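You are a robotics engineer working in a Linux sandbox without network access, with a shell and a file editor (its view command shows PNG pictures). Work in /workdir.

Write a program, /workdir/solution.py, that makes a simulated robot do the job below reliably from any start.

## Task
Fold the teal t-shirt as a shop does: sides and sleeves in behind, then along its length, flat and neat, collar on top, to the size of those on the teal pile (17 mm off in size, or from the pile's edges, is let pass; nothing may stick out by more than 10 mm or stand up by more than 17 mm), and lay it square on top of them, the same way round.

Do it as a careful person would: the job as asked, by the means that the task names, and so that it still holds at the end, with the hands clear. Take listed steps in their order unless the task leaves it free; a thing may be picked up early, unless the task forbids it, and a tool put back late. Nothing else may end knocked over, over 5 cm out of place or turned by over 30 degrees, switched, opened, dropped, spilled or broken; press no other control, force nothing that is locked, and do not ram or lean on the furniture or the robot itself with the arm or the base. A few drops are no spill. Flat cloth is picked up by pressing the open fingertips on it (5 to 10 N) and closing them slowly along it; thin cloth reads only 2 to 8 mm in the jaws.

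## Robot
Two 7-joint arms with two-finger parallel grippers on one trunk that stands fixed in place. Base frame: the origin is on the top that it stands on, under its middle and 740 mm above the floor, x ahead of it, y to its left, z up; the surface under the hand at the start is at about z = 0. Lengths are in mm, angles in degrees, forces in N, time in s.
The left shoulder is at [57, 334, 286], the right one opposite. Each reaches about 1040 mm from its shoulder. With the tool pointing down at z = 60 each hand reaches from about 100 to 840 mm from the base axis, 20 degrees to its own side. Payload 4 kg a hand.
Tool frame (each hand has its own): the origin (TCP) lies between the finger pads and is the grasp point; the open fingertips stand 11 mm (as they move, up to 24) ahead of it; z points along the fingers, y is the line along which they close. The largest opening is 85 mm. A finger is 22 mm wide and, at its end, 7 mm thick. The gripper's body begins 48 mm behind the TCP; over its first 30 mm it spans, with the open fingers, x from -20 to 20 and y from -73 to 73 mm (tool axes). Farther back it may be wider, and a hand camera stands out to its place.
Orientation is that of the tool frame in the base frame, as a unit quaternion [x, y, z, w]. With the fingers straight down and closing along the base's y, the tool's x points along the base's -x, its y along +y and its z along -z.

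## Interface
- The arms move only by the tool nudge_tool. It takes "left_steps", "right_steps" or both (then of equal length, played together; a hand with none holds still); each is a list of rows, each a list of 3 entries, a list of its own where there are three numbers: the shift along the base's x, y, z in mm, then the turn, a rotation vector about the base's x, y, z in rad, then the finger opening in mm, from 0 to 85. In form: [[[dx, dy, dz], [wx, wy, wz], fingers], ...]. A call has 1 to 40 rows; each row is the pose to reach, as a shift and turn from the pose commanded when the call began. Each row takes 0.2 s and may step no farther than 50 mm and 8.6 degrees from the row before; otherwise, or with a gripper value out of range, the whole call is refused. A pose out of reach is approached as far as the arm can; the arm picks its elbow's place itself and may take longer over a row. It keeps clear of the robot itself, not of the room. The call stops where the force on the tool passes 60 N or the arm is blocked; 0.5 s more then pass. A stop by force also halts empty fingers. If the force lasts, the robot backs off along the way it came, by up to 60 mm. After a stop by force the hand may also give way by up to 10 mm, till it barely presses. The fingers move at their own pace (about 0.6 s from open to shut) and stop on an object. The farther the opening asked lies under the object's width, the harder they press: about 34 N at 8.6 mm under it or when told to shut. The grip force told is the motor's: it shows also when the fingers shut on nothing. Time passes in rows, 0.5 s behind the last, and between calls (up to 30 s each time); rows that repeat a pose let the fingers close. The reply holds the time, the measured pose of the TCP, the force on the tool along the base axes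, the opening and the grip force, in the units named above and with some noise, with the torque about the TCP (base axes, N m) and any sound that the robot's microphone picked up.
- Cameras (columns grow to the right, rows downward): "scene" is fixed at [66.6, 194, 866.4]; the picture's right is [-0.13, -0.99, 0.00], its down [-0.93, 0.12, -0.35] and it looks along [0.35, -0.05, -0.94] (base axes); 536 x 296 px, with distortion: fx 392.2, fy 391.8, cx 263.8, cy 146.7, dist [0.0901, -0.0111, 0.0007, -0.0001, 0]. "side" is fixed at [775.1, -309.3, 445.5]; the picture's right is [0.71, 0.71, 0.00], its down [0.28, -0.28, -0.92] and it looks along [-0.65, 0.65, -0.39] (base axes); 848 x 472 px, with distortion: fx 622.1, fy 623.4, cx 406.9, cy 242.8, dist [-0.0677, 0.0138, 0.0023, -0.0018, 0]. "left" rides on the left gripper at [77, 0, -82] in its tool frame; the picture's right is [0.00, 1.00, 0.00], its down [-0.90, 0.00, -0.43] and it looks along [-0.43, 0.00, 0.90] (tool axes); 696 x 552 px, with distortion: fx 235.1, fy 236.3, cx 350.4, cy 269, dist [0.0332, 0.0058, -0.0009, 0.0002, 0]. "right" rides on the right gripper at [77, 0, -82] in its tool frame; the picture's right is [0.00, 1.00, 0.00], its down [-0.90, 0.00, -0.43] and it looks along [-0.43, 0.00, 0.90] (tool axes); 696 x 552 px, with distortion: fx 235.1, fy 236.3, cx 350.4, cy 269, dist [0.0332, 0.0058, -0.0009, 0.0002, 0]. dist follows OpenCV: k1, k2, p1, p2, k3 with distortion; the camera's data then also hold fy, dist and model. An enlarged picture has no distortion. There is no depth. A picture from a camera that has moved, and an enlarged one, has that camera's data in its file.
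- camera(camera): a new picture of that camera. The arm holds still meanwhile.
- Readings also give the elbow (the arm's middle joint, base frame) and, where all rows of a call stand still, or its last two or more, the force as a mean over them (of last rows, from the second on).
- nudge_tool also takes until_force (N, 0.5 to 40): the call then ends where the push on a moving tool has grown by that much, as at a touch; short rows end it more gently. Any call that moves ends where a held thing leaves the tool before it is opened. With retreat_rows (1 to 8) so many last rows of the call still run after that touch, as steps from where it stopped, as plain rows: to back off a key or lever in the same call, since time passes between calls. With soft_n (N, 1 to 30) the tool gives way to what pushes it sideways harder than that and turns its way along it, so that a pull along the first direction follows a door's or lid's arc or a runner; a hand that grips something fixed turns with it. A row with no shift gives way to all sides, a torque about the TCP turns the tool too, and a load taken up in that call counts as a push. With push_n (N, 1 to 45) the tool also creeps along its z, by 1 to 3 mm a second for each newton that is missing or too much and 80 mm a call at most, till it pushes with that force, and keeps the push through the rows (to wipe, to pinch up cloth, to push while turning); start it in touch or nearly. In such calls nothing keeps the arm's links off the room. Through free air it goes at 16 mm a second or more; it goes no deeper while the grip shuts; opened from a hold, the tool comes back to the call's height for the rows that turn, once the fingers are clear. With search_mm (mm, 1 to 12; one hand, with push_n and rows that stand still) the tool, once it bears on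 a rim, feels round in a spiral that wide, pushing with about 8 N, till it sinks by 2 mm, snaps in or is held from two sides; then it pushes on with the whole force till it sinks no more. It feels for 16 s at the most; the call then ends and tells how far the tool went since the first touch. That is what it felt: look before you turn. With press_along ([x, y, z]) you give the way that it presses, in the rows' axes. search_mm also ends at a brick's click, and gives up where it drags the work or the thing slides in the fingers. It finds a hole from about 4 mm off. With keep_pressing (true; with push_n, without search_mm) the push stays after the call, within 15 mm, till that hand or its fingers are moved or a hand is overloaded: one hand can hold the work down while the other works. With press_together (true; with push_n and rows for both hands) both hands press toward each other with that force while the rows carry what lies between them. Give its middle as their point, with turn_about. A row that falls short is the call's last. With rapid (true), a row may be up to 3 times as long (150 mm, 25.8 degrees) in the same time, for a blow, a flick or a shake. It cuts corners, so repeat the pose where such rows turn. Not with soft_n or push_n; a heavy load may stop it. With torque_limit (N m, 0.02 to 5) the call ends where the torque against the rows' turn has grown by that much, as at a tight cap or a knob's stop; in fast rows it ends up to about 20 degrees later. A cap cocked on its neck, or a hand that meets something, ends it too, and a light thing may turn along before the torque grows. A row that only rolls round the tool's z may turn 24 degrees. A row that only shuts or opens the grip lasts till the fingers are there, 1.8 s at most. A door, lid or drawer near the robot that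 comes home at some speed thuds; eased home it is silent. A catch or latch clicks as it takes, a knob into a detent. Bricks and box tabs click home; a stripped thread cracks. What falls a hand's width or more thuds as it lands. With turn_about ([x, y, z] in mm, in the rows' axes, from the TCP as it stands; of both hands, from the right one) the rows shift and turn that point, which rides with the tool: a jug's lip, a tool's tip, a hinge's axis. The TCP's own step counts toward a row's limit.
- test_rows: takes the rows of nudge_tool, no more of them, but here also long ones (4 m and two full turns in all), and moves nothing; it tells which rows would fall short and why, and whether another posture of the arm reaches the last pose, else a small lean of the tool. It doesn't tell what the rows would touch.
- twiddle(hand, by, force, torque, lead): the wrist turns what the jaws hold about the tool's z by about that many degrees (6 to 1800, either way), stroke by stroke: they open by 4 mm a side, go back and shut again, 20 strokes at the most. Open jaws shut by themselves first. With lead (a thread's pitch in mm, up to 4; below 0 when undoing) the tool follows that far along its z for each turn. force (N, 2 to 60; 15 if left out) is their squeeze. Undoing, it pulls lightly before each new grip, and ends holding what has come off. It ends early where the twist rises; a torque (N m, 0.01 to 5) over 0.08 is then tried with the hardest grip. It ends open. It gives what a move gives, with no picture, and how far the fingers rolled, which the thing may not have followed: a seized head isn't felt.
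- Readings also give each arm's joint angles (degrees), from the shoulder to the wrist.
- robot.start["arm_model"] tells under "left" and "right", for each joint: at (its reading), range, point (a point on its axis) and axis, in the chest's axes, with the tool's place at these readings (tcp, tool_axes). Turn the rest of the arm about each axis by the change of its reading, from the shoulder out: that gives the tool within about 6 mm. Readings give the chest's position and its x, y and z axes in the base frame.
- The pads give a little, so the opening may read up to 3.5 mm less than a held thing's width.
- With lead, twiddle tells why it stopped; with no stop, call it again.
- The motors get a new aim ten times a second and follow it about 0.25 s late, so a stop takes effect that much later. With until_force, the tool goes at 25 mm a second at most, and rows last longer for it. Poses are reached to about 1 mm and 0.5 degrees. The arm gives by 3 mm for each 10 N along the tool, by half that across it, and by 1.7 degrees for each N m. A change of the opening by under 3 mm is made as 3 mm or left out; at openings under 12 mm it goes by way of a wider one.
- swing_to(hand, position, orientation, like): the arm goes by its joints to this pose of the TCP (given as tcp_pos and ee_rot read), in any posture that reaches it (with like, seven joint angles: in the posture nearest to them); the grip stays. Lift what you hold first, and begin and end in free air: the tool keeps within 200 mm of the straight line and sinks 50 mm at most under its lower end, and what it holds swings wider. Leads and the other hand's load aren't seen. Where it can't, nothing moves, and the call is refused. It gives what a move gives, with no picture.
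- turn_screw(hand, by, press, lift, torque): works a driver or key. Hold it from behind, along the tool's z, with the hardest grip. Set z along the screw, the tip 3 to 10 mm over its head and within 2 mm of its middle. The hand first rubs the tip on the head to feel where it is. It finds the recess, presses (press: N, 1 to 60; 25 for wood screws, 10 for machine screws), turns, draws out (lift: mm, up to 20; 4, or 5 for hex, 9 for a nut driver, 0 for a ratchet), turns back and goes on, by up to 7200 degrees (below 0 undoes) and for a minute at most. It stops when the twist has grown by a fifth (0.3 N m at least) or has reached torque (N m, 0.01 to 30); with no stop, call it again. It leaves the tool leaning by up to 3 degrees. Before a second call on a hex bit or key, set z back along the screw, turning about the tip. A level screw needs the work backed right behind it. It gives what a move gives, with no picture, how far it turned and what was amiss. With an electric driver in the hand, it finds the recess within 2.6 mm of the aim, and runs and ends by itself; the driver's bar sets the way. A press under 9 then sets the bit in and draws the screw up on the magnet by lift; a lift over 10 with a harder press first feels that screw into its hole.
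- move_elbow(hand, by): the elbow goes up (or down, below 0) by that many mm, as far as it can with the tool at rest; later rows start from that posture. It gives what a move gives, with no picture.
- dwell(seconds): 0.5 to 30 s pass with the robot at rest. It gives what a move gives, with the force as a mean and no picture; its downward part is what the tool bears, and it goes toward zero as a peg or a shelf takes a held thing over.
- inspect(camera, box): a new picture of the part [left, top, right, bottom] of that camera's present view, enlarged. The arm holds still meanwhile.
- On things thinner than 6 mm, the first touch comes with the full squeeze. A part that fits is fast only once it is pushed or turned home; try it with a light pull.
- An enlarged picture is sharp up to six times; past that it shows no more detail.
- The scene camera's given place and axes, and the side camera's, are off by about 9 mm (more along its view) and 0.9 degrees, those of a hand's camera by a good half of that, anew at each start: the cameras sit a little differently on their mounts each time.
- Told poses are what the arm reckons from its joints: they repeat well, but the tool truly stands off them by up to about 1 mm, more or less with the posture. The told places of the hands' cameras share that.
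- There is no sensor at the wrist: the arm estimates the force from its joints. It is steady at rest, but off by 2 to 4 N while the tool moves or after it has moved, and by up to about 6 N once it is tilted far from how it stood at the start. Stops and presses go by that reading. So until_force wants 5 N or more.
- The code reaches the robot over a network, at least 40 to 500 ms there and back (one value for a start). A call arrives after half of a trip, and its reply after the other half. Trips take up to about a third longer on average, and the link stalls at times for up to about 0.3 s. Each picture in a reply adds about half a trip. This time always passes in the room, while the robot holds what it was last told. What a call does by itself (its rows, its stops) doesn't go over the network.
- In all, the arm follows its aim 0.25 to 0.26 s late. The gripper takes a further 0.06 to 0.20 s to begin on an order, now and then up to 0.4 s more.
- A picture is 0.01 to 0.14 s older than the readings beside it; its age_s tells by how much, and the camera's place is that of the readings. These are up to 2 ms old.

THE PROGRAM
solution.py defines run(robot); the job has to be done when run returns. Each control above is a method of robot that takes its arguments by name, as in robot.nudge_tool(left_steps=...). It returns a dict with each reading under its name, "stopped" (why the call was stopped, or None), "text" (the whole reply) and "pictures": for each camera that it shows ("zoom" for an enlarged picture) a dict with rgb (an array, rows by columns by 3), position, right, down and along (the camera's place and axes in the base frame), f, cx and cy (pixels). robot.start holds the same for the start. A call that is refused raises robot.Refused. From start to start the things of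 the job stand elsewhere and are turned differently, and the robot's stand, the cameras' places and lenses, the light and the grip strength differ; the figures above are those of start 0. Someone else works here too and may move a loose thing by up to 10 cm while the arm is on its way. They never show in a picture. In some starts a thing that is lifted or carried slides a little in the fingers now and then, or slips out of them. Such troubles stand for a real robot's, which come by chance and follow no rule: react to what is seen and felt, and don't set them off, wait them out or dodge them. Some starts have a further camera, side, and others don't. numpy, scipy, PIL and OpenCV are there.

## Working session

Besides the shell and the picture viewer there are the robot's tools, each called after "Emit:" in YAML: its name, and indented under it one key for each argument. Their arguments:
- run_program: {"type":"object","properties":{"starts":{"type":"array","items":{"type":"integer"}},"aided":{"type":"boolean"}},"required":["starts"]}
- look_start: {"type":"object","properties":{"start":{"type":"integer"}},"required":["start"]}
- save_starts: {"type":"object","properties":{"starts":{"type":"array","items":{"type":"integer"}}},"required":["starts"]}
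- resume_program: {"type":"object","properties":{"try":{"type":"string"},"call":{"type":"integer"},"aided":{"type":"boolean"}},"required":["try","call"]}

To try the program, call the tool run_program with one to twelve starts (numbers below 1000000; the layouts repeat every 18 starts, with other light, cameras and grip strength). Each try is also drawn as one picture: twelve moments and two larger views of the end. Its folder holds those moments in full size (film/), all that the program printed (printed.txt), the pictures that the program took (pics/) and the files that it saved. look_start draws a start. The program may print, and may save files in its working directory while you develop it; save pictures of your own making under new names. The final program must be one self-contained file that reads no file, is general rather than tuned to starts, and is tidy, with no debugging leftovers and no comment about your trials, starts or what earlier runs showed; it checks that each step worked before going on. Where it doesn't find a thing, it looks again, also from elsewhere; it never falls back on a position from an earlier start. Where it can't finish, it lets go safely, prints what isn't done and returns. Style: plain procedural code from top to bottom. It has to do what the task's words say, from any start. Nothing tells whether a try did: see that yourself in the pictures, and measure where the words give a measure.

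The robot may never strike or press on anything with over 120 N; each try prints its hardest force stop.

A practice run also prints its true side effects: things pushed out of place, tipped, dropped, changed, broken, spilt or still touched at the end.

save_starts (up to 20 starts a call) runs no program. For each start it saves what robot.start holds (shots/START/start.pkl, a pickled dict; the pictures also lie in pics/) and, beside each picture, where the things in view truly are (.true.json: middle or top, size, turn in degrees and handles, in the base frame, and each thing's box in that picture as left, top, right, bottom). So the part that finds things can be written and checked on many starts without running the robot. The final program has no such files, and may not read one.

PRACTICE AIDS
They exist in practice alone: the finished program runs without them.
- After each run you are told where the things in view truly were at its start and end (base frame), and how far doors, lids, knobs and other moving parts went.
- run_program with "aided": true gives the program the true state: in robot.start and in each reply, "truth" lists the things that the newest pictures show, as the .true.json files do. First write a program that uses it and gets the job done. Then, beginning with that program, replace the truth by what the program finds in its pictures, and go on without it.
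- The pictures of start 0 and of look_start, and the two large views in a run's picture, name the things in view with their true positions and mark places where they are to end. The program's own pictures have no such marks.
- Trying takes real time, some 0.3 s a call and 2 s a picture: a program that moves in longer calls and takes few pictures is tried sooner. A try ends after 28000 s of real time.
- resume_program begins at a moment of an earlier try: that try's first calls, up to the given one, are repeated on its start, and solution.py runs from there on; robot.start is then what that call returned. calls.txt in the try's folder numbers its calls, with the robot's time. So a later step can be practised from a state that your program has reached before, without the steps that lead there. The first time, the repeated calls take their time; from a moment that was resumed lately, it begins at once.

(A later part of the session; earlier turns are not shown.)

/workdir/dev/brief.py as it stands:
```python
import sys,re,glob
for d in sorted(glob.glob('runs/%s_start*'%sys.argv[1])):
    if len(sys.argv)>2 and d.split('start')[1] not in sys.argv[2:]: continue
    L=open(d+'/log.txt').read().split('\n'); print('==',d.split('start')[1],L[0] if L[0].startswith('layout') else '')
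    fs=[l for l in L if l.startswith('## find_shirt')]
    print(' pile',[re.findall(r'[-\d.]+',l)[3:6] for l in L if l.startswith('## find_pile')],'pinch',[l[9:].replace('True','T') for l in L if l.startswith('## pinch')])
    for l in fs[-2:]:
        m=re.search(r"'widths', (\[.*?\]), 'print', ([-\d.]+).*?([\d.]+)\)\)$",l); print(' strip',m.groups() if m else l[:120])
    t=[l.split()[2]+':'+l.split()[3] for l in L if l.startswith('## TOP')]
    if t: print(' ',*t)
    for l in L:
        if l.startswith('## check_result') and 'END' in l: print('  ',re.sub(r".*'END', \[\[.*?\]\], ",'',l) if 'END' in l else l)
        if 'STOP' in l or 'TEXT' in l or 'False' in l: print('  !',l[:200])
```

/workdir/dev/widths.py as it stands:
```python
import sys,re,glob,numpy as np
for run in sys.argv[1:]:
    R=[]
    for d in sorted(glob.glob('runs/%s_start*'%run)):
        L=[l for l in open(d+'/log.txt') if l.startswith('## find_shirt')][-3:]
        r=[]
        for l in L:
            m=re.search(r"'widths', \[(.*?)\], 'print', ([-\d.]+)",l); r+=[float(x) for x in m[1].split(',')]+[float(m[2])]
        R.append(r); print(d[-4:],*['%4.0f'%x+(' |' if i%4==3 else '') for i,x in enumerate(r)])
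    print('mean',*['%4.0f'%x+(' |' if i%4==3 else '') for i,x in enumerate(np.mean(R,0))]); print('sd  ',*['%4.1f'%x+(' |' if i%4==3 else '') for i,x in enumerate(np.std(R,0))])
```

```bash
cd /workdir; python dev/final_view.py /tmp/b.png 020; python dev/extent.py 020; python dev/widths.py 020 | tail -2; python dev/brief.py 020 | grep '!'; cat > dev/hangsum.py <<'E'
import sys,re,glob,numpy as np
for d in sorted(glob.glob('runs/%s_start*'%sys.argv[1])):
    out=[]; L=open(d+'/log.txt').read().split('\n')
    l=[l for l in L if l.startswith('## find_shirt')][-1]; q=np.array(eval(re.search(r'\((\[\[.*\]\])',l)[1])); out.append('T g%3d c%3d n%3d'%(q[1,1]-q[0,1],(q[1,1]+q[0,1])/2,q[4,1]))
    for l in L:
        if l.startswith('## HANG') and float(l.split()[2][1:])>40:
            q=np.array(eval(l[l.index('[['):])); out.append('g%3d c%3d n%3d'%(q[1,1]-q[0,1],(q[1,1]+q[0,1])/2,q[4,1]))
    top=[l.split()[3] for l in L if l.startswith('## TOP')]
    print(d[-4:],' | '.join(out),*top)
E
python dev/hangsum.py 020
```

```text
  2163   118  -119  -104    91   -99   237   189   174   182   189    -2    -4
  2164   121  -114  -100   105   -90   235   195   175   184   194     0     8
  2166   114  -124  -108    95   -97   238   192   174   181   192     1    -1
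  2167   120  -121  -104   101   -92   240   193   181   185   191    -1     5
  2168   121  -116  -101    99   -95   237   194   171   183   192    -4     3
  2174   118  -112  -103    92  -103   230   195   180   188   193     0    -5
  2177   114  -121  -107    95   -97   235   193   178   188   191    -3    -1
  2181   121  -117  -102    90  -102   237   191   176   182   191    -2    -6
  2182   119  -116  -101    88  -100   234   188   180   182   187    -5    -6
  2184   118  -119  -102    99  -102   237   200   182   191   199     3    -1
  2185   122  -116   -99    99  -102   238   201   183   193   198    -4     0
  2192   121  -117  -102   106  -100   239   206   180   195   204    -2     4
        fold  tips  neck  left right     L     W    wF    wM    wS    cF    cS
   020   119  -118  -103    97   -98   237   195   178   186   193    -2    -0
    sd   2.5   3.2   2.6   5.6   4.0   2.5   5.0   3.5   4.4   4.5   2.2   4.4
mean  243  250  276  -37 |  173  173  176    1 |  182  176  182    2 |
sd    6.0  3.7  3.1  1.2 |  4.3  2.8  2.0  3.0 |  3.4  2.9  1.6  3.4 |
  ! 45 nudge t=109.5 | l 469,-49,28.5 Fz2.0 gap 0.0/30 | r 262,-46,28.3 Fz4.7 gap 0.0/28 STOP stopped in row 12 (right hand): the force on the tool passed its limit at 60 N (the readings are from after th
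  ! 46 nudge t=111.8 | l 422,-47,123.4 Fz-3.0 gap 0.0/30 | r 216,-44,124.9 Fz0.4 gap 0.0/28  TEXT ['stops so far: 1, the hardest at 60 N']
  ! 47 nudge t=114.2 | l 614,82,65.8 Fz-0.6 gap 0.0/30 | r 406,97,64.0 Fz-0.1 gap 0.0/28  TEXT ['stops so far: 1, the hardest at 60 N']
  ! 48 nudge t=119.4 | l 521,90,28.3 Fz2.0 gap 0.0/30 | r 314,103,28.9 Fz4.4 gap 0.0/28  TEXT ['stops so far: 1, the hardest at 60 N']
  ! 49 nudge t=125.6 | l 428,97,62.0 Fz-1.3 gap 0.0/30 | r 222,104,61.6 Fz0.5 gap 0.0/28  TEXT ['stops so far: 1, the hardest at 60 N']
  ! 50 nudge t=127.5 | l 429,96,123.8 Fz-1.2 gap 0.0/30 | r 222,106,125.1 Fz-0.8 gap 0.0/28  TEXT ['stops so far: 1, the hardest at 60 N']
  ! 51 nudge t=130.0 | l 614,-64,65.7 Fz-0.2 gap 0.0/30 | r 402,-55,64.6 Fz0.2 gap 0.0/28  TEXT ['stops so far: 1, the hardest at 60 N']
  ! 52 nudge t=135.2 | l 520,-62,27.6 Fz1.6 gap 0.0/30 | r 310,-53,27.8 Fz7.0 gap 0.0/28  TEXT ['stops so far: 1, the hardest at 60 N']
  ! 53 nudge t=141.4 | l 425,-57,63.1 Fz-2.6 gap 0.0/30 | r 215,-54,62.9 Fz1.5 gap 0.0/28  TEXT ['stops so far: 1, the hardest at 60 N']
  ! 54 nudge t=143.3 | l 426,-56,123.6 Fz-1.3 gap 0.0/30 | r 216,-54,124.9 Fz-1.2 gap 0.0/28  TEXT ['stops so far: 1, the hardest at 60 N']
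  ! 55 nudge t=145.9 | l 619,91,65.2 Fz-2.2 gap 0.0/30 | r 409,106,64.6 Fz1.0 gap 0.0/28  TEXT ['stops so far: 1, the hardest at 60 N']
  ! 56 nudge t=151.1 | l 527,98,28.4 Fz3.0 gap 0.0/30 | r 317,112,28.4 Fz6.6 gap 0.0/28  TEXT ['stops so far: 1, the hardest at 60 N']
  ! 57 nudge t=156.7 | l 431,105,61.3 Fz-3.2 gap 0.0/30 | r 221,113,61.8 Fz1.2 gap 0.0/28  TEXT ['stops so far: 1, the hardest at 60 N']
  ! 58 nudge t=158.0 | l 432,105,125.8 Fz-1.9 gap 0.0/30 | r 223,115,125.1 Fz0.4 gap 0.0/28  TEXT ['stops so far: 1, the hardest at 60 N']
  ! 59 nudge t=160.8 | l 430,201,353.8 Fz-2.4 gap 85.2/0 | r 333,-205,313.9 Fz0.9 gap 84.8/0  TEXT ['stops so far: 1, the hardest at 60 N']
  ! 61 nudge t=163.2 | l 431,200,353.5 Fz-1.3 gap 85.2/0 | r 332,-346,314.0 Fz-1.1 gap 84.8/0  TEXT ['stops so far: 1, the hardest at 60 N']
  ! 63 nudge t=165.7 | l 422,22,409.6 Fz-2.2 gap 85.2/0 | r 340,-329,284.4 Fz0.1 gap 84.8/0  TEXT ['stops so far: 1, the hardest at 60 N']
  ! 65 nudge t=170.9 | l 419,98,85.8 Fz-0.9 gap 62.4/0 | r 412,-33,85.2 Fz-1.4 gap 62.0/0  TEXT ['stops so far: 1, the hardest at 60 N']
  ! 69 nudge t=174.8 | l 420,97,39.1 Fz-1.0 gap 62.4/0 | r 411,-34,38.4 Fz0.1 gap 62.0/0  TEXT ['stops so far: 1, the hardest at 60 N']
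  ! 70 nudge t=176.2 | l 419,98,25.0 Fz2.3 gap 62.4/1 | r 412,-33,24.4 Fz3.4 gap 62.0/0  TEXT ['stops so far: 1, the hardest at 60 N']
  ! 71 nudge t=179.4 | l 421,97,29.6 Fz9.5 gap 7.2/27 | r 412,-32,29.5 Fz8.9 gap 7.2/23  TEXT ['stops so far: 1, the hardest at 60 N']
  ! 72 nudge t=182.0 | l 417,100,284.7 Fz-3.6 gap 6.8/25 | r 410,-38,287.2 Fz1.3 gap 6.8/22  TEXT ['stops so far: 1, the hardest at 60 N']
  ! 74 nudge t=185.9 | l 199,-342,309.0 Fz-3.0 gap 6.8/25 | r 267,-463,307.7 Fz-1.5 gap 6.8/22  TEXT ['stops so far: 1, the hardest at 60 N']
  ! 77 nudge t=188.4 | l 199,-341,230.4 Fz-3.6 gap 6.8/24 | r 267,-461,229.6 Fz-0.9 gap 6.8/22  TEXT ['stops so far: 1, the hardest at 60 N']
  ! 79 nudge t=192.1 | l 383,-247,85.1 Fz-0.5 gap 6.8/24 | r 453,-362,84.6 Fz-1.4 gap 6.8/22  TEXT ['stops so far: 1, the hardest at 60 N']
  ! 81 nudge t=194.3 | l 392,-242,124.8 Fz-1.4 gap 43.6/0 | r 462,-359,124.6 Fz-2.5 gap 44.8/0  TEXT ['stops so far: 1, the hardest at 60 N']
  ! 82 nudge t=196.5 | l 347,-204,227.8 Fz-2.1 gap 43.6/0 | r 457,-414,227.1 Fz-0.4 gap 44.8/0  TEXT ['stops so far: 1, the hardest at 60 N']
  ! 83 nudge t=200.5 | l 430,100,323.6 Fz-1.1 gap 85.2/0 | r 344,-344,290.1 Fz0.1 gap 84.8/0  TEXT ['stops so far: 1, the hardest at 60 N']
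  ! 85 nudge t=203.1 | l 430,100,323.7 Fz-1.0 gap 85.2/0 | r 247,-311,118.6 Fz0.6 gap 0.0/22  TEXT ['stops so far: 1, the hardest at 60 N']
  ! 86 nudge t=208.5 | l 430,100,323.5 Fz-1.0 gap 85.2/0 | r 273,-300,118.0 Fz-0.2 gap 0.0/22  TEXT ['stops so far: 1, the hardest at 60 N']
  ! 87 nudge t=213.1 | l 430,100,323.6 Fz-0.6 gap 85.2/0 | r 391,-406,78.2 Fz-0.1 gap 0.0/22  TEXT ['stops so far: 1, the hardest at 60 N']
  ! 88 nudge t=218.3 | l 430,100,323.7 Fz-0.8 gap 85.2/0 | r 416,-394,77.7 Fz2.1 gap 0.0/23  TEXT ['stops so far: 1, the hardest at 60 N']
  ! 89 nudge t=223.5 | l 430,100,323.6 Fz-0.9 gap 85.2/0 | r 394,-235,117.4 Fz0.3 gap 0.0/23  TEXT ['stops so far: 1, the hardest at 60 N']
  ! 90 nudge t=231.7 | l 430,100,323.7 Fz-1.2 gap 85.2/0 | r 394,-352,78.6 Fz0.4 gap 0.0/23  TEXT ['stops so far: 1, the hardest at 60 N']
  ! 91 nudge t=239.7 | l 430,100,323.5 Fz-2.0 gap 85.2/0 | r 295,-340,117.3 Fz-1.4 gap 0.0/22  TEXT ['stops so far: 1, the hardest at 60 N']
  ! 92 nudge t=240.9 | l 430,100,323.6 Fz-2.3 gap 85.2/0 | r 294,-340,178.4 Fz-1.4 gap 0.0/23  TEXT ['stops so far: 1, the hardest at 60 N']
  ! 93 nudge t=243.1 | l 430,100,323.6 Fz-2.2 gap 85.2/0 | r 361,-418,209.3 Fz2.3 gap 85.2/0  TEXT ['stops so far: 1, the hardest at 60 N']
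  ! 95 nudge t=246.1 | l 430,100,323.7 Fz-2.4 gap 85.2/0 | r 293,-286,210.7 Fz-1.0 gap 85.2/0  TEXT ['stops so far: 1, the hardest at 60 N']
  ! 97 nudge t=247.8 | l 430,100,323.7 Fz-2.2 gap 85.2/0 | r 327,-353,210.4 Fz-0.8 gap 85.2/0  TEXT ['stops so far: 1, the hardest at 60 N']
  ! 99 nudge t=250.3 | l 430,100,323.7 Fz-2.2 gap 85.2/0 | r 345,-342,290.9 Fz1.6 gap 85.2/0  TEXT ['stops so far: 1, the hardest at 60 N']
  ! 51 nudge t=113.5 | l 436,-20,27.7 Fz1.5 gap 0.0/24 | r 230,-46,28.5 Fz3.4 gap 0.0/25 STOP stopped in row 17 (right hand): the force on the tool passed its limit at 60 N (the readings are from after th
  ! 52 nudge t=115.4 | l 412,-22,124.3 Fz-1.0 gap 0.0/25 | r 208,-49,124.0 Fz-2.3 gap 0.0/25  TEXT ['stops so far: 1, the hardest at 60 N']
  ! 53 nudge t=118.3 | l 578,140,65.3 Fz-0.9 gap 0.0/25 | r 373,120,65.4 Fz0.7 gap 0.0/25  TEXT ['stops so far: 1, the hardest at 60 N']
  ! 54 nudge t=123.2 | l 489,131,28.2 Fz2.4 gap 0.0/24 | r 282,110,29.8 Fz6.9 gap 0.0/24  TEXT ['stops so far: 1, the hardest at 60 N']
  ! 55 nudge t=128.4 | l 395,123,61.5 Fz-1.7 gap 0.0/25 | r 189,96,59.5 Fz0.0 gap 0.0/25  TEXT ['stops so far: 1, the hardest at 60 N']
  ! 56 nudge t=130.1 | l 396,122,124.7 Fz-0.9 gap 0.0/25 | r 189,99,124.5 Fz-0.4 gap 0.0/25  TEXT ['stops so far: 1, the hardest at 60 N']
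  ! 57 nudge t=132.3 | l 604,-9,65.1 Fz-1.0 gap 0.0/25 | r 393,-34,65.2 Fz-1.2 gap 0.0/25  TEXT ['stops so far: 1, the hardest at 60 N']
  ! 58 nudge t=137.3 | l 510,-22,27.4 Fz1.8 gap 0.0/25 | r 301,-43,28.1 Fz8.4 gap 0.0/25  TEXT ['stops so far: 1, the hardest at 60 N']
  ! 59 nudge t=141.1 | l 439,-27,26.1 Fz0.6 gap 0.0/25 | r 231,-55,28.0 Fz5.8 gap 0.0/25 STOP stopped in row 17 (right hand): the force on the tool passed its limit at 60 N (the readings are from after th
  ! 60 nudge t=142.3 | l 416,-31,125.3 Fz-1.6 gap 0.0/25 | r 208,-57,124.1 Fz-0.7 gap 0.0/25  TEXT ['stops so far: 2, the hardest at 60 N']
  ! 61 nudge t=144.6 | l 587,127,63.8 Fz-0.3 gap 0.0/25 | r 375,128,64.9 Fz-2.9 gap 0.0/25  TEXT ['stops so far: 2, the hardest at 60 N']
  ! 62 nudge t=149.6 | l 492,140,27.8 Fz2.9 gap 0.0/25 | r 283,119,28.9 Fz5.1 gap 0.0/25  TEXT ['stops so far: 2, the hardest at 60 N']
  ! 63 nudge t=154.9 | l 396,132,61.9 Fz-1.3 gap 0.0/25 | r 188,106,61.3 Fz-0.8 gap 0.0/25  TEXT ['stops so far: 2, the hardest at 60 N']
  ! 64 nudge t=155.8 | l 398,131,125.5 Fz-1.9 gap 0.0/25 | r 189,106,125.9 Fz-1.2 gap 0.0/25  TEXT ['stops so far: 2, the hardest at 60 N']
  ! 65 nudge t=158.2 | l 430,200,354.8 Fz-1.6 gap 85.0/0 | r 303,-224,313.7 Fz-1.0 gap 85.0/0  TEXT ['stops so far: 2, the hardest at 60 N']
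  ! 67 nudge t=160.0 | l 430,200,353.2 Fz-0.9 gap 85.0/0 | r 304,-366,313.4 Fz-2.1 gap 85.0/0  TEXT ['stops so far: 2, the hardest at 60 N']
  ! 69 nudge t=162.1 | l 403,47,409.3 Fz-1.2 gap 85.0/0 | r 340,-329,284.1 Fz-2.2 gap 85.0/0  TEXT ['stops so far: 2, the hardest at 60 N']
  ! 71 nudge t=166.6 | l 382,119,85.8 Fz-0.9 gap 61.9/0 | r 396,-9,86.2 Fz0.5 gap 62.3/0  TEXT ['stops so far: 2, the hardest at 60 N']
  ! 78 nudge t=168.4 | l 381,119,38.3 Fz0.4 gap 61.9/0 | r 395,-10,38.0 Fz2.4 gap 62.3/0  TEXT ['stops so far: 2, the hardest at 60 N']
  ! 79 nudge t=169.6 | l 383,119,25.3 Fz2.7 gap 62.3/0 | r 396,-10,24.8 Fz5.1 gap 62.3/1  TEXT ['stops so far: 2, the hardest at 60 N']
  ! 80 nudge t=176.5 | l 383,118,29.8 Fz10.2 gap 7.3/20 | r 398,-8,30.0 Fz7.1 gap 7.3/16  TEXT ['stops so far: 2, the hardest at 60 N']
  ! 81 nudge t=179.0 | l 381,122,287.3 Fz-1.5 gap 6.6/20 | r 394,-15,288.3 Fz0.3 gap 6.6/16  TEXT ['stops so far: 2, the hardest at 60 N']
  ! 83 nudge t=182.6 | l 184,-355,307.8 Fz-1.6 gap 6.6/20 | r 252,-472,306.2 Fz3.4 gap 6.6/14  TEXT ['stops so far: 2, the hardest at 60 N']
  ! 86 nudge t=185.2 | l 184,-356,238.2 Fz-2.0 gap 6.6/20 | r 251,-473,236.0 Fz0.1 gap 6.6/15  TEXT ['stops so far: 2, the hardest at 60 N']
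  ! 88 nudge t=188.0 | l 353,-267,87.5 Fz0.4 gap 6.6/19 | r 422,-380,86.6 Fz-0.3 gap 6.6/15  TEXT ['stops so far: 2, the hardest at 60 N']
  ! 90 nudge t=189.6 | l 362,-261,127.5 Fz-0.7 gap 44.8/0 | r 432,-376,126.9 Fz-1.0 gap 43.8/0  TEXT ['stops so far: 2, the hardest at 60 N']
  ! 91 nudge t=190.9 | l 317,-224,230.5 Fz-0.8 gap 44.8/0 | r 427,-435,230.1 Fz0.0 gap 43.8/0  TEXT ['stops so far: 2, the hardest at 60 N']
  ! 92 nudge t=194.1 | l 430,100,323.6 Fz-1.5 gap 85.0/0 | r 315,-362,291.8 Fz-0.5 gap 85.0/0  TEXT ['stops so far: 2, the hardest at 60 N']
  ! 94 nudge t=196.4 | l 430,100,323.5 Fz-1.4 gap 85.0/0 | r 220,-331,120.1 Fz0.7 gap 0.0/24  TEXT ['stops so far: 2, the hardest at 60 N']
  ! 95 nudge t=201.4 | l 430,100,323.3 Fz-1.2 gap 85.0/0 | r 244,-320,120.5 Fz0.1 gap 0.0/26  TEXT ['stops so far: 2, the hardest at 60 N']
  ! 96 nudge t=205.8 | l 430,100,323.4 Fz-0.7 gap 85.0/0 | r 361,-423,80.6 Fz0.8 gap 0.0/25  TEXT ['stops so far: 2, the hardest at 60 N']
  ! 97 nudge t=210.7 | l 430,100,323.5 Fz-0.7 gap 85.0/0 | r 385,-412,80.6 Fz1.0 gap 0.0/25  TEXT ['stops so far: 2, the hardest at 60 N']
  ! 98 nudge t=215.3 | l 430,100,323.4 Fz-0.3 gap 85.0/0 | r 365,-255,119.3 Fz-1.0 gap 0.0/25  TEXT ['stops so far: 2, the hardest at 60 N']
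  ! 99 nudge t=223.3 | l 430,100,323.5 Fz-1.0 gap 85.0/0 | r 365,-371,80.6 Fz-0.3 gap 0.0/26  TEXT ['stops so far: 2, the hardest at 60 N']
  ! 100 nudge t=231.0 | l 430,100,323.3 Fz-0.6 gap 85.0/0 | r 265,-359,119.9 Fz-3.0 gap 0.0/25  TEXT ['stops so far: 2, the hardest at 60 N']
  ! 101 nudge t=232.0 | l 430,100,323.3 Fz-0.7 gap 85.0/0 | r 266,-359,180.1 Fz-1.7 gap 0.0/25  TEXT ['stops so far: 2, the hardest at 60 N']
  ! 102 nudge t=233.3 | l 430,100,323.4 Fz-0.5 gap 85.0/0 | r 333,-439,213.0 Fz-0.2 gap 85.0/0  TEXT ['stops so far: 2, the hardest at 60 N']
  ! 104 nudge t=235.2 | l 430,100,323.4 Fz-0.7 gap 85.0/0 | r 262,-305,212.7 Fz-0.4 gap 85.0/0  TEXT ['stops so far: 2, the hardest at 60 N']
  ! 106 nudge t=236.5 | l 430,100,323.5 Fz-0.7 gap 85.0/0 | r 298,-370,212.9 Fz-0.9 gap 85.0/0  TEXT ['stops so far: 2, the hardest at 60 N']
  ! 108 nudge t=237.7 | l 430,100,323.3 Fz-0.9 gap 85.0/0 | r 316,-362,292.1 Fz1.1 gap 85.0/0  TEXT ['stops so far: 2, the hardest at 60 N']
  ! 45 nudge t=114.8 | l 432,-27,28.7 Fz1.5 gap 0.0/33 | r 224,-25,27.8 Fz3.4 gap 0.0/32 STOP stopped in row 12 (right hand): the force on the tool passed its limit at 60 N (the readings are from after th
  ! 46 nudge t=116.4 | l 385,-25,124.9 Fz-0.5 gap 0.0/33 | r 178,-25,124.5 Fz-1.3 gap 0.0/32  TEXT ['stops so far: 1, the hardest at 60 N']
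  ! 47 nudge t=118.9 | l 572,127,64.6 Fz-0.6 gap 0.0/33 | r 365,128,65.5 Fz-0.1 gap 0.0/32  TEXT ['stops so far: 1, the hardest at 60 N']
  ! 48 nudge t=124.2 | l 480,125,28.7 Fz3.0 gap 0.0/33 | r 272,129,28.2 Fz3.3 gap 0.0/32  TEXT ['stops so far: 1, the hardest at 60 N']
  ! 49 nudge t=129.9 | l 386,128,61.5 Fz-1.6 gap 0.0/33 | r 179,126,60.8 Fz-0.1 gap 0.0/32  TEXT ['stops so far: 1, the hardest at 60 N']
  ! 50 nudge t=131.2 | l 388,127,125.7 Fz-0.9 gap 0.0/33 | r 180,127,125.7 Fz-1.0 gap 0.0/32  TEXT ['stops so far: 1, the hardest at 60 N']
  ! 51 nudge t=133.7 | l 576,-38,64.5 Fz0.0 gap 0.0/33 | r 365,-35,64.3 Fz0.4 gap 0.0/32  TEXT ['stops so far: 1, the hardest at 60 N']
  ! 52 nudge t=139.0 | l 483,-38,28.1 Fz4.4 gap 0.0/33 | r 272,-33,27.2 Fz4.5 gap 0.0/32  TEXT ['stops so far: 1, the hardest at 60 N']
  ! 53 nudge t=144.6 | l 387,-34,61.3 Fz-0.1 gap 0.0/33 | r 177,-33,64.2 Fz0.0 gap 0.0/32  TEXT ['stops so far: 1, the hardest at 60 N']
  ! 54 nudge t=145.9 | l 389,-35,126.3 Fz-0.8 gap 0.0/33 | r 177,-34,124.0 Fz-0.8 gap 0.0/32  TEXT ['stops so far: 1, the hardest at 60 N']
  ! 55 nudge t=148.5 | l 578,135,64.2 Fz-0.2 gap 0.0/33 | r 368,137,65.3 Fz0.6 gap 0.0/31  TEXT ['stops so far: 1, the hardest at 60 N']
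  ! 56 nudge t=153.8 | l 485,135,27.0 Fz4.2 gap 0.0/33 | r 274,139,27.7 Fz4.7 gap 0.0/32  TEXT ['stops so far: 1, the hardest at 60 N']
  ! 57 nudge t=160.1 | l 391,137,63.9 Fz-0.2 gap 0.0/33 | r 179,134,62.7 Fz-0.4 gap 0.0/32  TEXT ['stops so far: 1, the hardest at 60 N']
  ! 58 nudge t=162.2 | l 390,136,123.9 Fz-2.1 gap 0.0/34 | r 180,136,124.5 Fz1.1 gap 0.0/32  TEXT ['stops so far: 1, the hardest at 60 N']
  ! 59 nudge t=165.2 | l 430,200,354.9 Fz-0.4 gap 85.1/0 | r 314,-222,314.6 Fz0.3 gap 85.1/0  TEXT ['stops so far: 1, the hardest at 60 N']
  ! 61 nudge t=168.0 | l 430,200,353.2 Fz0.2 gap 85.1/0 | r 313,-364,313.6 Fz0.5 gap 85.1/0  TEXT ['stops so far: 1, the hardest at 60 N']
  ! 63 nudge t=170.8 | l 386,51,409.1 Fz0.3 gap 85.1/0 | r 341,-329,284.1 Fz-0.4 gap 85.1/0  TEXT ['stops so far: 1, the hardest at 60 N']
< truncated lines 116-233 >
...314.1 Fz-0.1 gap 85.1/0  TEXT ['stops so far: 1, the hardest at 60 N']
  ! 67 nudge t=161.7 | l 430,200,353.2 Fz-1.1 gap 85.1/0 | r 317,-383,314.2 Fz-0.2 gap 85.1/0  TEXT ['stops so far: 1, the hardest at 60 N']
  ! 69 nudge t=164.4 | l 405,47,409.7 Fz0.5 gap 85.1/0 | r 339,-330,284.3 Fz-0.9 gap 85.1/0  TEXT ['stops so far: 1, the hardest at 60 N']
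  ! 71 nudge t=169.1 | l 408,114,85.8 Fz0.6 gap 62.5/0 | r 377,-15,86.1 Fz-1.3 gap 62.5/0  TEXT ['stops so far: 1, the hardest at 60 N']
  ! 75 nudge t=171.3 | l 408,115,38.4 Fz-0.3 gap 62.5/0 | r 376,-17,37.9 Fz0.5 gap 62.5/0  TEXT ['stops so far: 1, the hardest at 60 N']
  ! 76 nudge t=172.5 | l 409,114,25.2 Fz2.3 gap 62.5/0 | r 376,-16,25.0 Fz3.0 gap 62.5/1  TEXT ['stops so far: 1, the hardest at 60 N']
  ! 77 nudge t=175.6 | l 411,114,29.6 Fz7.3 gap 7.0/19 | r 378,-14,29.9 Fz9.4 gap 8.5/18  TEXT ['stops so far: 1, the hardest at 60 N']
  ! 78 nudge t=178.0 | l 407,118,285.1 Fz-0.7 gap 7.0/19 | r 373,-21,286.3 Fz-0.5 gap 8.1/16  TEXT ['stops so far: 1, the hardest at 60 N']
  ! 80 nudge t=182.0 | l 242,-267,308.6 Fz-0.3 gap 7.0/19 | r 188,-397,306.9 Fz-0.4 gap 7.8/16  TEXT ['stops so far: 1, the hardest at 60 N']
  ! 83 nudge t=183.8 | l 241,-268,228.8 Fz-0.1 gap 7.0/18 | r 188,-397,229.0 Fz-0.9 gap 7.8/15  TEXT ['stops so far: 1, the hardest at 60 N']
  ! 85 nudge t=187.0 | l 431,-353,85.7 Fz-0.1 gap 6.7/18 | r 380,-483,83.5 Fz-0.2 gap 7.8/16  TEXT ['stops so far: 1, the hardest at 60 N']
  ! 87 nudge t=188.8 | l 440,-358,125.1 Fz-0.1 gap 44.0/0 | r 389,-487,124.0 Fz-1.0 gap 43.7/0  TEXT ['stops so far: 1, the hardest at 60 N']
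  ! 88 nudge t=190.8 | l 441,-302,227.9 Fz-0.8 gap 44.0/0 | r 342,-516,226.1 Fz0.8 gap 43.7/0  TEXT ['stops so far: 1, the hardest at 60 N']
  ! 89 nudge t=194.0 | l 429,100,322.6 Fz-0.8 gap 85.1/0 | r 330,-385,289.8 Fz-0.9 gap 85.1/0  TEXT ['stops so far: 1, the hardest at 60 N']
  ! 91 nudge t=196.0 | l 429,100,322.4 Fz-0.9 gap 85.1/0 | r 298,-283,117.5 Fz0.5 gap 0.0/24  TEXT ['stops so far: 1, the hardest at 60 N']
  ! 92 nudge t=201.2 | l 429,100,322.3 Fz-0.4 gap 85.1/0 | r 323,-296,117.4 Fz0.4 gap 0.0/23  TEXT ['stops so far: 1, the hardest at 60 N']
  ! 93 nudge t=205.8 | l 429,100,322.3 Fz-0.8 gap 85.1/0 | r 310,-456,78.2 Fz0.7 gap 0.0/23  TEXT ['stops so far: 1, the hardest at 60 N']
  ! 94 nudge t=210.8 | l 429,100,322.4 Fz-0.1 gap 85.1/0 | r 334,-468,77.6 Fz0.3 gap 0.0/24  TEXT ['stops so far: 1, the hardest at 60 N']
  ! 95 nudge t=215.5 | l 430,100,322.3 Fz0.3 gap 85.1/0 | r 448,-353,116.5 Fz-0.4 gap 0.0/23  TEXT ['stops so far: 1, the hardest at 60 N']
  ! 96 nudge t=223.5 | l 429,100,322.4 Fz0.0 gap 85.1/0 | r 354,-424,78.1 Fz0.7 gap 0.0/23  TEXT ['stops so far: 1, the hardest at 60 N']
  ! 97 nudge t=231.3 | l 430,100,322.2 Fz0.4 gap 85.1/0 | r 302,-338,116.5 Fz-1.5 gap 0.0/23  TEXT ['stops so far: 1, the hardest at 60 N']
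  ! 98 nudge t=232.5 | l 429,100,322.2 Fz0.3 gap 85.1/0 | r 304,-338,177.9 Fz-0.1 gap 0.0/23  TEXT ['stops so far: 1, the hardest at 60 N']
  ! 99 nudge t=234.7 | l 429,100,322.3 Fz0.4 gap 85.1/0 | r 280,-444,210.0 Fz-1.2 gap 85.1/0  TEXT ['stops so far: 1, the hardest at 60 N']
  ! 101 nudge t=237.1 | l 429,100,322.3 Fz0.3 gap 85.1/0 | r 343,-309,209.5 Fz-0.7 gap 85.1/0  TEXT ['stops so far: 1, the hardest at 60 N']
  ! 103 nudge t=238.3 | l 429,100,322.2 Fz0.4 gap 85.1/0 | r 311,-375,209.5 Fz0.0 gap 85.1/0  TEXT ['stops so far: 1, the hardest at 60 N']
  ! 105 nudge t=239.6 | l 430,100,322.2 Fz0.3 gap 85.1/0 | r 330,-385,289.9 Fz-1.0 gap 85.1/0  TEXT ['stops so far: 1, the hardest at 60 N']
  ! 59 nudge t=159.2 | l 467,-63,28.9 Fz1.5 gap 0.0/29 | r 256,-45,28.2 Fz2.5 gap 0.0/31 STOP stopped in row 7 (right hand): the force on the tool passed its limit at 60 N (the readings are from after the
  ! 60 nudge t=160.8 | l 397,-56,124.8 Fz-0.4 gap 0.0/29 | r 187,-38,124.4 Fz0.2 gap 0.0/32  TEXT ['stops so far: 1, the hardest at 60 N']
  ! 61 nudge t=164.0 | l 600,87,65.6 Fz-1.5 gap 0.0/29 | r 390,112,65.4 Fz-0.2 gap 0.0/32  TEXT ['stops so far: 1, the hardest at 60 N']
  ! 62 nudge t=169.4 | l 508,98,27.9 Fz3.2 gap 0.0/29 | r 297,122,28.2 Fz5.9 gap 0.0/32  TEXT ['stops so far: 1, the hardest at 60 N']
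  ! 63 nudge t=175.1 | l 413,110,62.0 Fz-0.1 gap 0.0/29 | r 204,127,61.2 Fz-0.1 gap 0.0/31  TEXT ['stops so far: 1, the hardest at 60 N']
  ! 64 nudge t=176.7 | l 413,109,125.4 Fz0.0 gap 0.0/29 | r 202,128,125.7 Fz-0.3 gap 0.0/31  TEXT ['stops so far: 1, the hardest at 60 N']
  ! 65 nudge t=179.9 | l 430,200,354.3 Fz-1.2 gap 85.2/0 | r 305,-219,313.7 Fz1.7 gap 85.2/0  TEXT ['stops so far: 1, the hardest at 60 N']
  ! 67 nudge t=182.6 | l 430,200,353.8 Fz-1.5 gap 85.2/0 | r 304,-359,313.7 Fz-0.6 gap 85.2/0  TEXT ['stops so far: 1, the hardest at 60 N']
  ! 69 nudge t=186.3 | l 401,28,408.9 Fz0.7 gap 85.2/0 | r 340,-330,284.2 Fz-0.1 gap 85.2/0  TEXT ['stops so far: 1, the hardest at 60 N']
  ! 71 nudge t=191.8 | l 392,96,86.0 Fz0.4 gap 62.4/0 | r 380,-37,85.6 Fz0.1 gap 62.4/0  TEXT ['stops so far: 1, the hardest at 60 N']
  ! 75 nudge t=195.3 | l 392,96,38.1 Fz0.5 gap 62.4/0 | r 381,-38,37.7 Fz0.3 gap 62.4/0  TEXT ['stops so far: 1, the hardest at 60 N']
  ! 76 nudge t=196.8 | l 393,97,25.7 Fz2.5 gap 62.4/1 | r 381,-37,24.8 Fz0.7 gap 62.4/1  TEXT ['stops so far: 1, the hardest at 60 N']
  ! 77 nudge t=203.8 | l 394,96,29.7 Fz8.6 gap 7.1/22 | r 382,-36,29.7 Fz8.8 gap 6.8/21  TEXT ['stops so far: 1, the hardest at 60 N']
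  ! 78 nudge t=206.6 | l 391,101,286.6 Fz-2.2 gap 7.1/22 | r 378,-42,287.1 Fz-3.2 gap 6.8/21  TEXT ['stops so far: 1, the hardest at 60 N']
  ! 80 nudge t=210.2 | l 230,-244,307.9 Fz-1.9 gap 7.1/22 | r 176,-372,308.0 Fz-0.3 gap 6.8/20  TEXT ['stops so far: 1, the hardest at 60 N']
  ! 83 nudge t=213.9 | l 231,-242,230.2 Fz-0.8 gap 7.1/21 | r 175,-371,229.8 Fz-0.3 gap 6.8/21  TEXT ['stops so far: 1, the hardest at 60 N']
  ! 85 nudge t=217.9 | l 418,-331,85.9 Fz-1.4 gap 7.1/21 | r 367,-460,84.1 Fz-0.8 gap 6.8/20  TEXT ['stops so far: 1, the hardest at 60 N']
  ! 87 nudge t=220.3 | l 426,-334,125.7 Fz-2.0 gap 44.0/0 | r 376,-464,124.9 Fz-0.2 gap 44.9/0  TEXT ['stops so far: 1, the hardest at 60 N']
  ! 88 nudge t=222.7 | l 429,-278,227.8 Fz-1.8 gap 44.0/0 | r 329,-492,226.8 Fz0.2 gap 44.4/0  TEXT ['stops so far: 1, the hardest at 60 N']
  ! 89 nudge t=226.1 | l 430,101,324.8 Fz-0.2 gap 84.8/0 | r 318,-360,291.1 Fz-0.4 gap 85.2/0  TEXT ['stops so far: 1, the hardest at 60 N']
  ! 91 nudge t=228.8 | l 430,100,324.3 Fz-0.6 gap 84.8/0 | r 285,-259,117.6 Fz0.6 gap 0.0/29  TEXT ['stops so far: 1, the hardest at 60 N']
  ! 92 nudge t=234.9 | l 430,100,324.3 Fz-0.6 gap 84.8/0 | r 311,-272,118.6 Fz-0.3 gap 0.0/28  TEXT ['stops so far: 1, the hardest at 60 N']
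  ! 93 nudge t=239.6 | l 430,100,324.2 Fz-0.3 gap 84.8/0 | r 297,-432,77.9 Fz0.5 gap 0.0/29  TEXT ['stops so far: 1, the hardest at 60 N']
  ! 94 nudge t=245.7 | l 430,100,324.0 Fz-0.5 gap 84.8/0 | r 322,-443,77.3 Fz1.9 gap 0.0/28  TEXT ['stops so far: 1, the hardest at 60 N']
  ! 95 nudge t=250.6 | l 430,100,324.0 Fz-0.7 gap 84.8/0 | r 436,-330,118.1 Fz0.0 gap 0.0/29  TEXT ['stops so far: 1, the hardest at 60 N']
  ! 96 nudge t=259.0 | l 430,100,324.3 Fz-1.7 gap 84.8/0 | r 342,-400,78.4 Fz1.8 gap 0.0/28  TEXT ['stops so far: 1, the hardest at 60 N']
  ! 97 nudge t=267.1 | l 430,100,324.1 Fz-1.9 gap 84.8/0 | r 290,-314,117.0 Fz-0.7 gap 0.0/29  TEXT ['stops so far: 1, the hardest at 60 N']
  ! 98 nudge t=268.5 | l 430,100,324.1 Fz-1.7 gap 84.8/0 | r 291,-314,179.1 Fz1.2 gap 0.0/29  TEXT ['stops so far: 1, the hardest at 60 N']
  ! 99 nudge t=270.3 | l 430,100,324.1 Fz-1.7 gap 84.8/0 | r 267,-420,210.4 Fz0.4 gap 85.2/0  TEXT ['stops so far: 1, the hardest at 60 N']
  ! 101 nudge t=273.4 | l 430,100,324.1 Fz-1.7 gap 84.8/0 | r 331,-284,209.8 Fz-1.0 gap 85.2/0  TEXT ['stops so far: 1, the hardest at 60 N']
  ! 103 nudge t=276.1 | l 430,100,324.1 Fz-1.9 gap 84.8/0 | r 300,-351,211.1 Fz1.2 gap 85.2/0  TEXT ['stops so far: 1, the hardest at 60 N']
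  ! 105 nudge t=278.1 | l 430,100,324.1 Fz-1.7 gap 84.8/0 | r 317,-360,290.0 Fz-0.3 gap 85.2/0  TEXT ['stops so far: 1, the hardest at 60 N']
  ! 51 nudge t=108.2 | l 451,-12,28.6 Fz1.9 gap 0.0/26 | r 243,-28,28.1 Fz2.4 gap 0.0/23 STOP stopped in row 12 (right hand): the force on the tool passed its limit at 60 N (the readings are from after th
  ! 52 nudge t=109.6 | l 405,-16,124.5 Fz-0.6 gap 0.0/26 | r 197,-31,124.4 Fz0.6 gap 0.0/22  TEXT ['stops so far: 1, the hardest at 60 N']
  ! 53 nudge t=111.7 | l 585,133,64.1 Fz-1.0 gap 0.0/26 | r 374,128,64.9 Fz2.5 gap 0.0/23  TEXT ['stops so far: 1, the hardest at 60 N']
  ! 54 nudge t=116.8 | l 491,132,28.6 Fz3.9 gap 0.0/25 | r 282,125,29.4 Fz6.3 gap 0.0/23  TEXT ['stops so far: 1, the hardest at 60 N']
  ! 55 nudge t=121.9 | l 396,130,61.0 Fz-0.1 gap 0.0/26 | r 187,116,59.8 Fz1.0 gap 0.0/23  TEXT ['stops so far: 1, the hardest at 60 N']
  ! 56 nudge t=123.7 | l 398,128,125.9 Fz0.1 gap 0.0/26 | r 189,119,124.9 Fz2.0 gap 0.0/23  TEXT ['stops so far: 1, the hardest at 60 N']
  ! 57 nudge t=126.0 | l 598,-15,65.2 Fz-1.0 gap 0.0/26 | r 385,-25,64.5 Fz1.1 gap 0.0/23  TEXT ['stops so far: 1, the hardest at 60 N']
  ! 58 nudge t=131.0 | l 505,-20,28.0 Fz4.4 gap 0.0/26 | r 291,-30,27.2 Fz6.7 gap 0.0/23  TEXT ['stops so far: 1, the hardest at 60 N']
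  ! 59 nudge t=136.4 | l 408,-24,61.3 Fz-0.2 gap 0.0/26 | r 197,-40,63.3 Fz-1.7 gap 0.0/23  TEXT ['stops so far: 1, the hardest at 60 N']
  ! 60 nudge t=137.3 | l 409,-24,125.4 Fz0.0 gap 0.0/26 | r 196,-40,125.3 Fz-1.3 gap 0.0/23  TEXT ['stops so far: 1, the hardest at 60 N']
  ! 61 nudge t=139.5 | l 591,119,65.1 Fz-0.2 gap 0.0/26 | r 377,138,65.2 Fz1.2 gap 0.0/23  TEXT ['stops so far: 1, the hardest at 60 N']
  ! 62 nudge t=144.5 | l 495,140,27.9 Fz4.6 gap 0.0/26 | r 282,133,29.1 Fz5.9 gap 0.0/23  TEXT ['stops so far: 1, the hardest at 60 N']
  ! 63 nudge t=149.9 | l 400,138,61.6 Fz0.0 gap 0.0/26 | r 188,126,59.8 Fz-0.4 gap 0.0/23  TEXT ['stops so far: 1, the hardest at 60 N']
  ! 64 nudge t=150.8 | l 400,138,125.7 Fz-0.3 gap 0.0/26 | r 187,127,125.9 Fz-0.4 gap 0.0/22  TEXT ['stops so far: 1, the hardest at 60 N']
  ! 65 nudge t=153.8 | l 430,200,353.5 Fz-1.4 gap 85.3/0 | r 370,-260,314.1 Fz-0.7 gap 85.3/0  TEXT ['stops so far: 1, the hardest at 60 N']
  ! 67 nudge t=155.8 | l 430,200,354.2 Fz-1.3 gap 85.3/0 | r 369,-402,313.4 Fz-0.7 gap 85.3/0  TEXT ['stops so far: 1, the hardest at 60 N']
  ! 69 nudge t=157.9 | l 399,54,409.2 Fz-0.8 gap 85.3/0 | r 340,-330,284.4 Fz2.4 gap 85.3/0  TEXT ['stops so far: 1, the hardest at 60 N']
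  ! 71 nudge t=162.5 | l 389,129,86.0 Fz-0.3 gap 62.4/0 | r 392,-4,85.5 Fz0.7 gap 62.4/0  TEXT ['stops so far: 1, the hardest at 60 N']
  ! 75 nudge t=164.2 | l 389,128,38.4 Fz-0.8 gap 62.4/0 | r 391,-4,38.3 Fz2.4 gap 62.4/0  TEXT ['stops so far: 1, the hardest at 60 N']
  ! 76 nudge t=165.4 | l 388,129,25.4 Fz2.9 gap 62.4/0 | r 392,-4,24.3 Fz4.6 gap 62.4/0  TEXT ['stops so far: 1, the hardest at 60 N']
  ! 77 nudge t=172.3 | l 390,129,30.5 Fz8.4 gap 7.6/18 | r 392,-3,29.1 Fz9.4 gap 7.1/18  TEXT ['stops so far: 1, the hardest at 60 N']
  ! 78 nudge t=174.7 | l 386,131,287.8 Fz-1.2 gap 7.1/16 | r 391,-8,290.2 Fz-1.4 gap 6.9/17  TEXT ['stops so far: 1, the hardest at 60 N']
  ! 80 nudge t=179.2 | l 236,-409,311.6 Fz-1.7 gap 6.9/16 | r 314,-524,311.2 Fz2.1 gap 6.9/16  TEXT ['stops so far: 1, the hardest at 60 N']
  ! 83 nudge t=181.5 | l 234,-410,232.4 Fz0.0 gap 6.9/16 | r 314,-524,232.6 Fz2.8 gap 6.9/17  TEXT ['stops so far: 1, the hardest at 60 N']
  ! 85 nudge t=184.2 | l 413,-297,88.1 Fz-0.1 gap 6.9/15 | r 491,-408,84.9 Fz1.2 gap 6.9/16  TEXT ['stops so far: 1, the hardest at 60 N']
  ! 87 nudge t=185.8 | l 421,-291,127.1 Fz-1.5 gap 44.0/0 | r 500,-404,124.8 Fz0.4 gap 43.5/0  TEXT ['stops so far: 1, the hardest at 60 N']
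  ! 88 nudge t=187.2 | l 372,-260,229.1 Fz0.1 gap 44.0/0 | r 500,-460,228.4 Fz0.8 gap 43.5/0  TEXT ['stops so far: 1, the hardest at 60 N']
  ! 89 nudge t=190.2 | l 430,101,324.6 Fz-0.3 gap 84.8/0 | r 381,-398,291.0 Fz-0.8 gap 84.8/0  TEXT ['stops so far: 1, the hardest at 60 N']
  ! 91 nudge t=192.2 | l 430,100,324.2 Fz-0.6 gap 84.8/0 | r 281,-374,119.3 Fz3.1 gap 0.0/24  TEXT ['stops so far: 1, the hardest at 60 N']
  ! 92 nudge t=197.4 | l 430,100,324.0 Fz-0.2 gap 84.8/0 | r 305,-362,119.6 Fz-0.1 gap 0.0/25  TEXT ['stops so far: 1, the hardest at 60 N']
  ! 93 nudge t=201.7 | l 430,100,324.1 Fz-0.6 gap 84.8/0 | r 433,-458,78.7 Fz2.7 gap 0.0/25  TEXT ['stops so far: 1, the hardest at 60 N']
  ! 94 nudge t=206.7 | l 430,100,324.1 Fz-0.2 gap 84.8/0 | r 456,-443,78.8 Fz1.7 gap 0.0/25  TEXT ['stops so far: 1, the hardest at 60 N']
  ! 95 nudge t=211.4 | l 430,100,324.1 Fz0.1 gap 84.8/0 | r 424,-286,120.0 Fz-0.5 gap 0.0/26  TEXT ['stops so far: 1, the hardest at 60 N']
  ! 96 nudge t=219.4 | l 430,100,324.2 Fz0.2 gap 84.8/0 | r 431,-403,78.3 Fz2.1 gap 0.0/24  TEXT ['stops so far: 1, the hardest at 60 N']
  ! 97 nudge t=227.4 | l 430,100,324.0 Fz-1.3 gap 84.8/0 | r 330,-401,119.1 Fz-1.6 gap 0.0/25  TEXT ['stops so far: 1, the hardest at 60 N']
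  ! 98 nudge t=228.4 | l 430,100,324.0 Fz-1.3 gap 84.8/0 | r 330,-400,178.3 Fz0.6 gap 0.0/25  TEXT ['stops so far: 1, the hardest at 60 N']
  ! 99 nudge t=229.8 | l 430,100,324.1 Fz-1.3 gap 84.8/0 | r 406,-472,212.2 Fz-1.5 gap 85.3/0  TEXT ['stops so far: 1, the hardest at 60 N']
  ! 101 nudge t=231.3 | l 430,100,324.0 Fz-1.4 gap 84.8/0 | r 323,-345,211.1 Fz0.3 gap 85.3/0  TEXT ['stops so far: 1, the hardest at 60 N']
  ! 103 nudge t=232.4 | l 430,100,324.2 Fz-1.3 gap 84.8/0 | r 366,-410,211.4 Fz1.8 gap 85.3/0  TEXT ['stops so far: 1, the hardest at 60 N']
  ! 105 nudge t=233.5 | l 430,100,324.0 Fz-1.3 gap 84.8/0 | r 381,-397,292.1 Fz-2.0 gap 85.3/0  TEXT ['stops so far: 1, the hardest at 60 N']
2163 T g 46 c  2 n  1 | g 24 c -5 n-10 | g 32 c -6 n -5 | g 33 c -5 n -7 | g 46 c  3 n -4 71.0 69.0
2164 T g 47 c  0 n  1 | g 36 c -8 n  9 | g 41 c -5 n  9 | g 39 c -8 n  9 | g 51 c -3 n  8 76.0 70.0
2166 T g 57 c -8 n  4 | g 29 c-10 n  2 | g 46 c-13 n  4 | g 49 c-10 n  4 | g 60 c -4 n  1 75.0 70.0
2167 T g 52 c  0 n  0 | g 36 c  1 n  1 | g 43 c  4 n  8 | g 41 c  3 n  3 | g 52 c  4 n  6 72.0 71.0
2168 T g 31 c  0 n 14 | g 27 c -4 n 14 | g 34 c -9 n  9 | g 33 c -2 n 13 | g 37 c  1 n 16 76.0 70.0
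2174 T g 52 c -1 n -1 | g 50 c  6 n 12 | g 54 c  3 n  3 | g 64 c  5 n  7 | g 67 c  7 n -1 74.0 68.0
2177 T g 48 c  3 n  5 | g 26 c -5 n -3 | g 31 c  0 n  0 | g 32 c -3 n  0 | g 45 c -5 n -4 76.0 70.0
2181 T g 52 c -4 n -3 | g 35 c 10 n  2 | g 51 c  8 n -1 | g 53 c 14 n -1 | g 64 c 18 n -2 75.0 70.0
2182 T g 56 c  4 n  4 | g 30 c  7 n -4 | g 36 c  5 n -4 | g 41 c  3 n -1 | g 50 c  6 n -1 74.0 72.0
2184 T g 52 c -4 n -5 | g 79 c-18 n -6 | g 62 c -4 n -3 | g 62 c -7 n -4 | g 60 c-11 n -1 75.0 70.0
2185 T g 55 c -7 n  5 | g 25 c -8 n  5 | g 43 c-12 n  3 | g 41 c-11 n  4 | g 45 c-10 n  6 76.0 68.0
2192 T g 51 c -8 n  1 | g 29 c-10 n  2 | g 49 c -9 n  3 | g 49 c -9 n  1 | g 60 c -9 n  4 79.0 68.0
```

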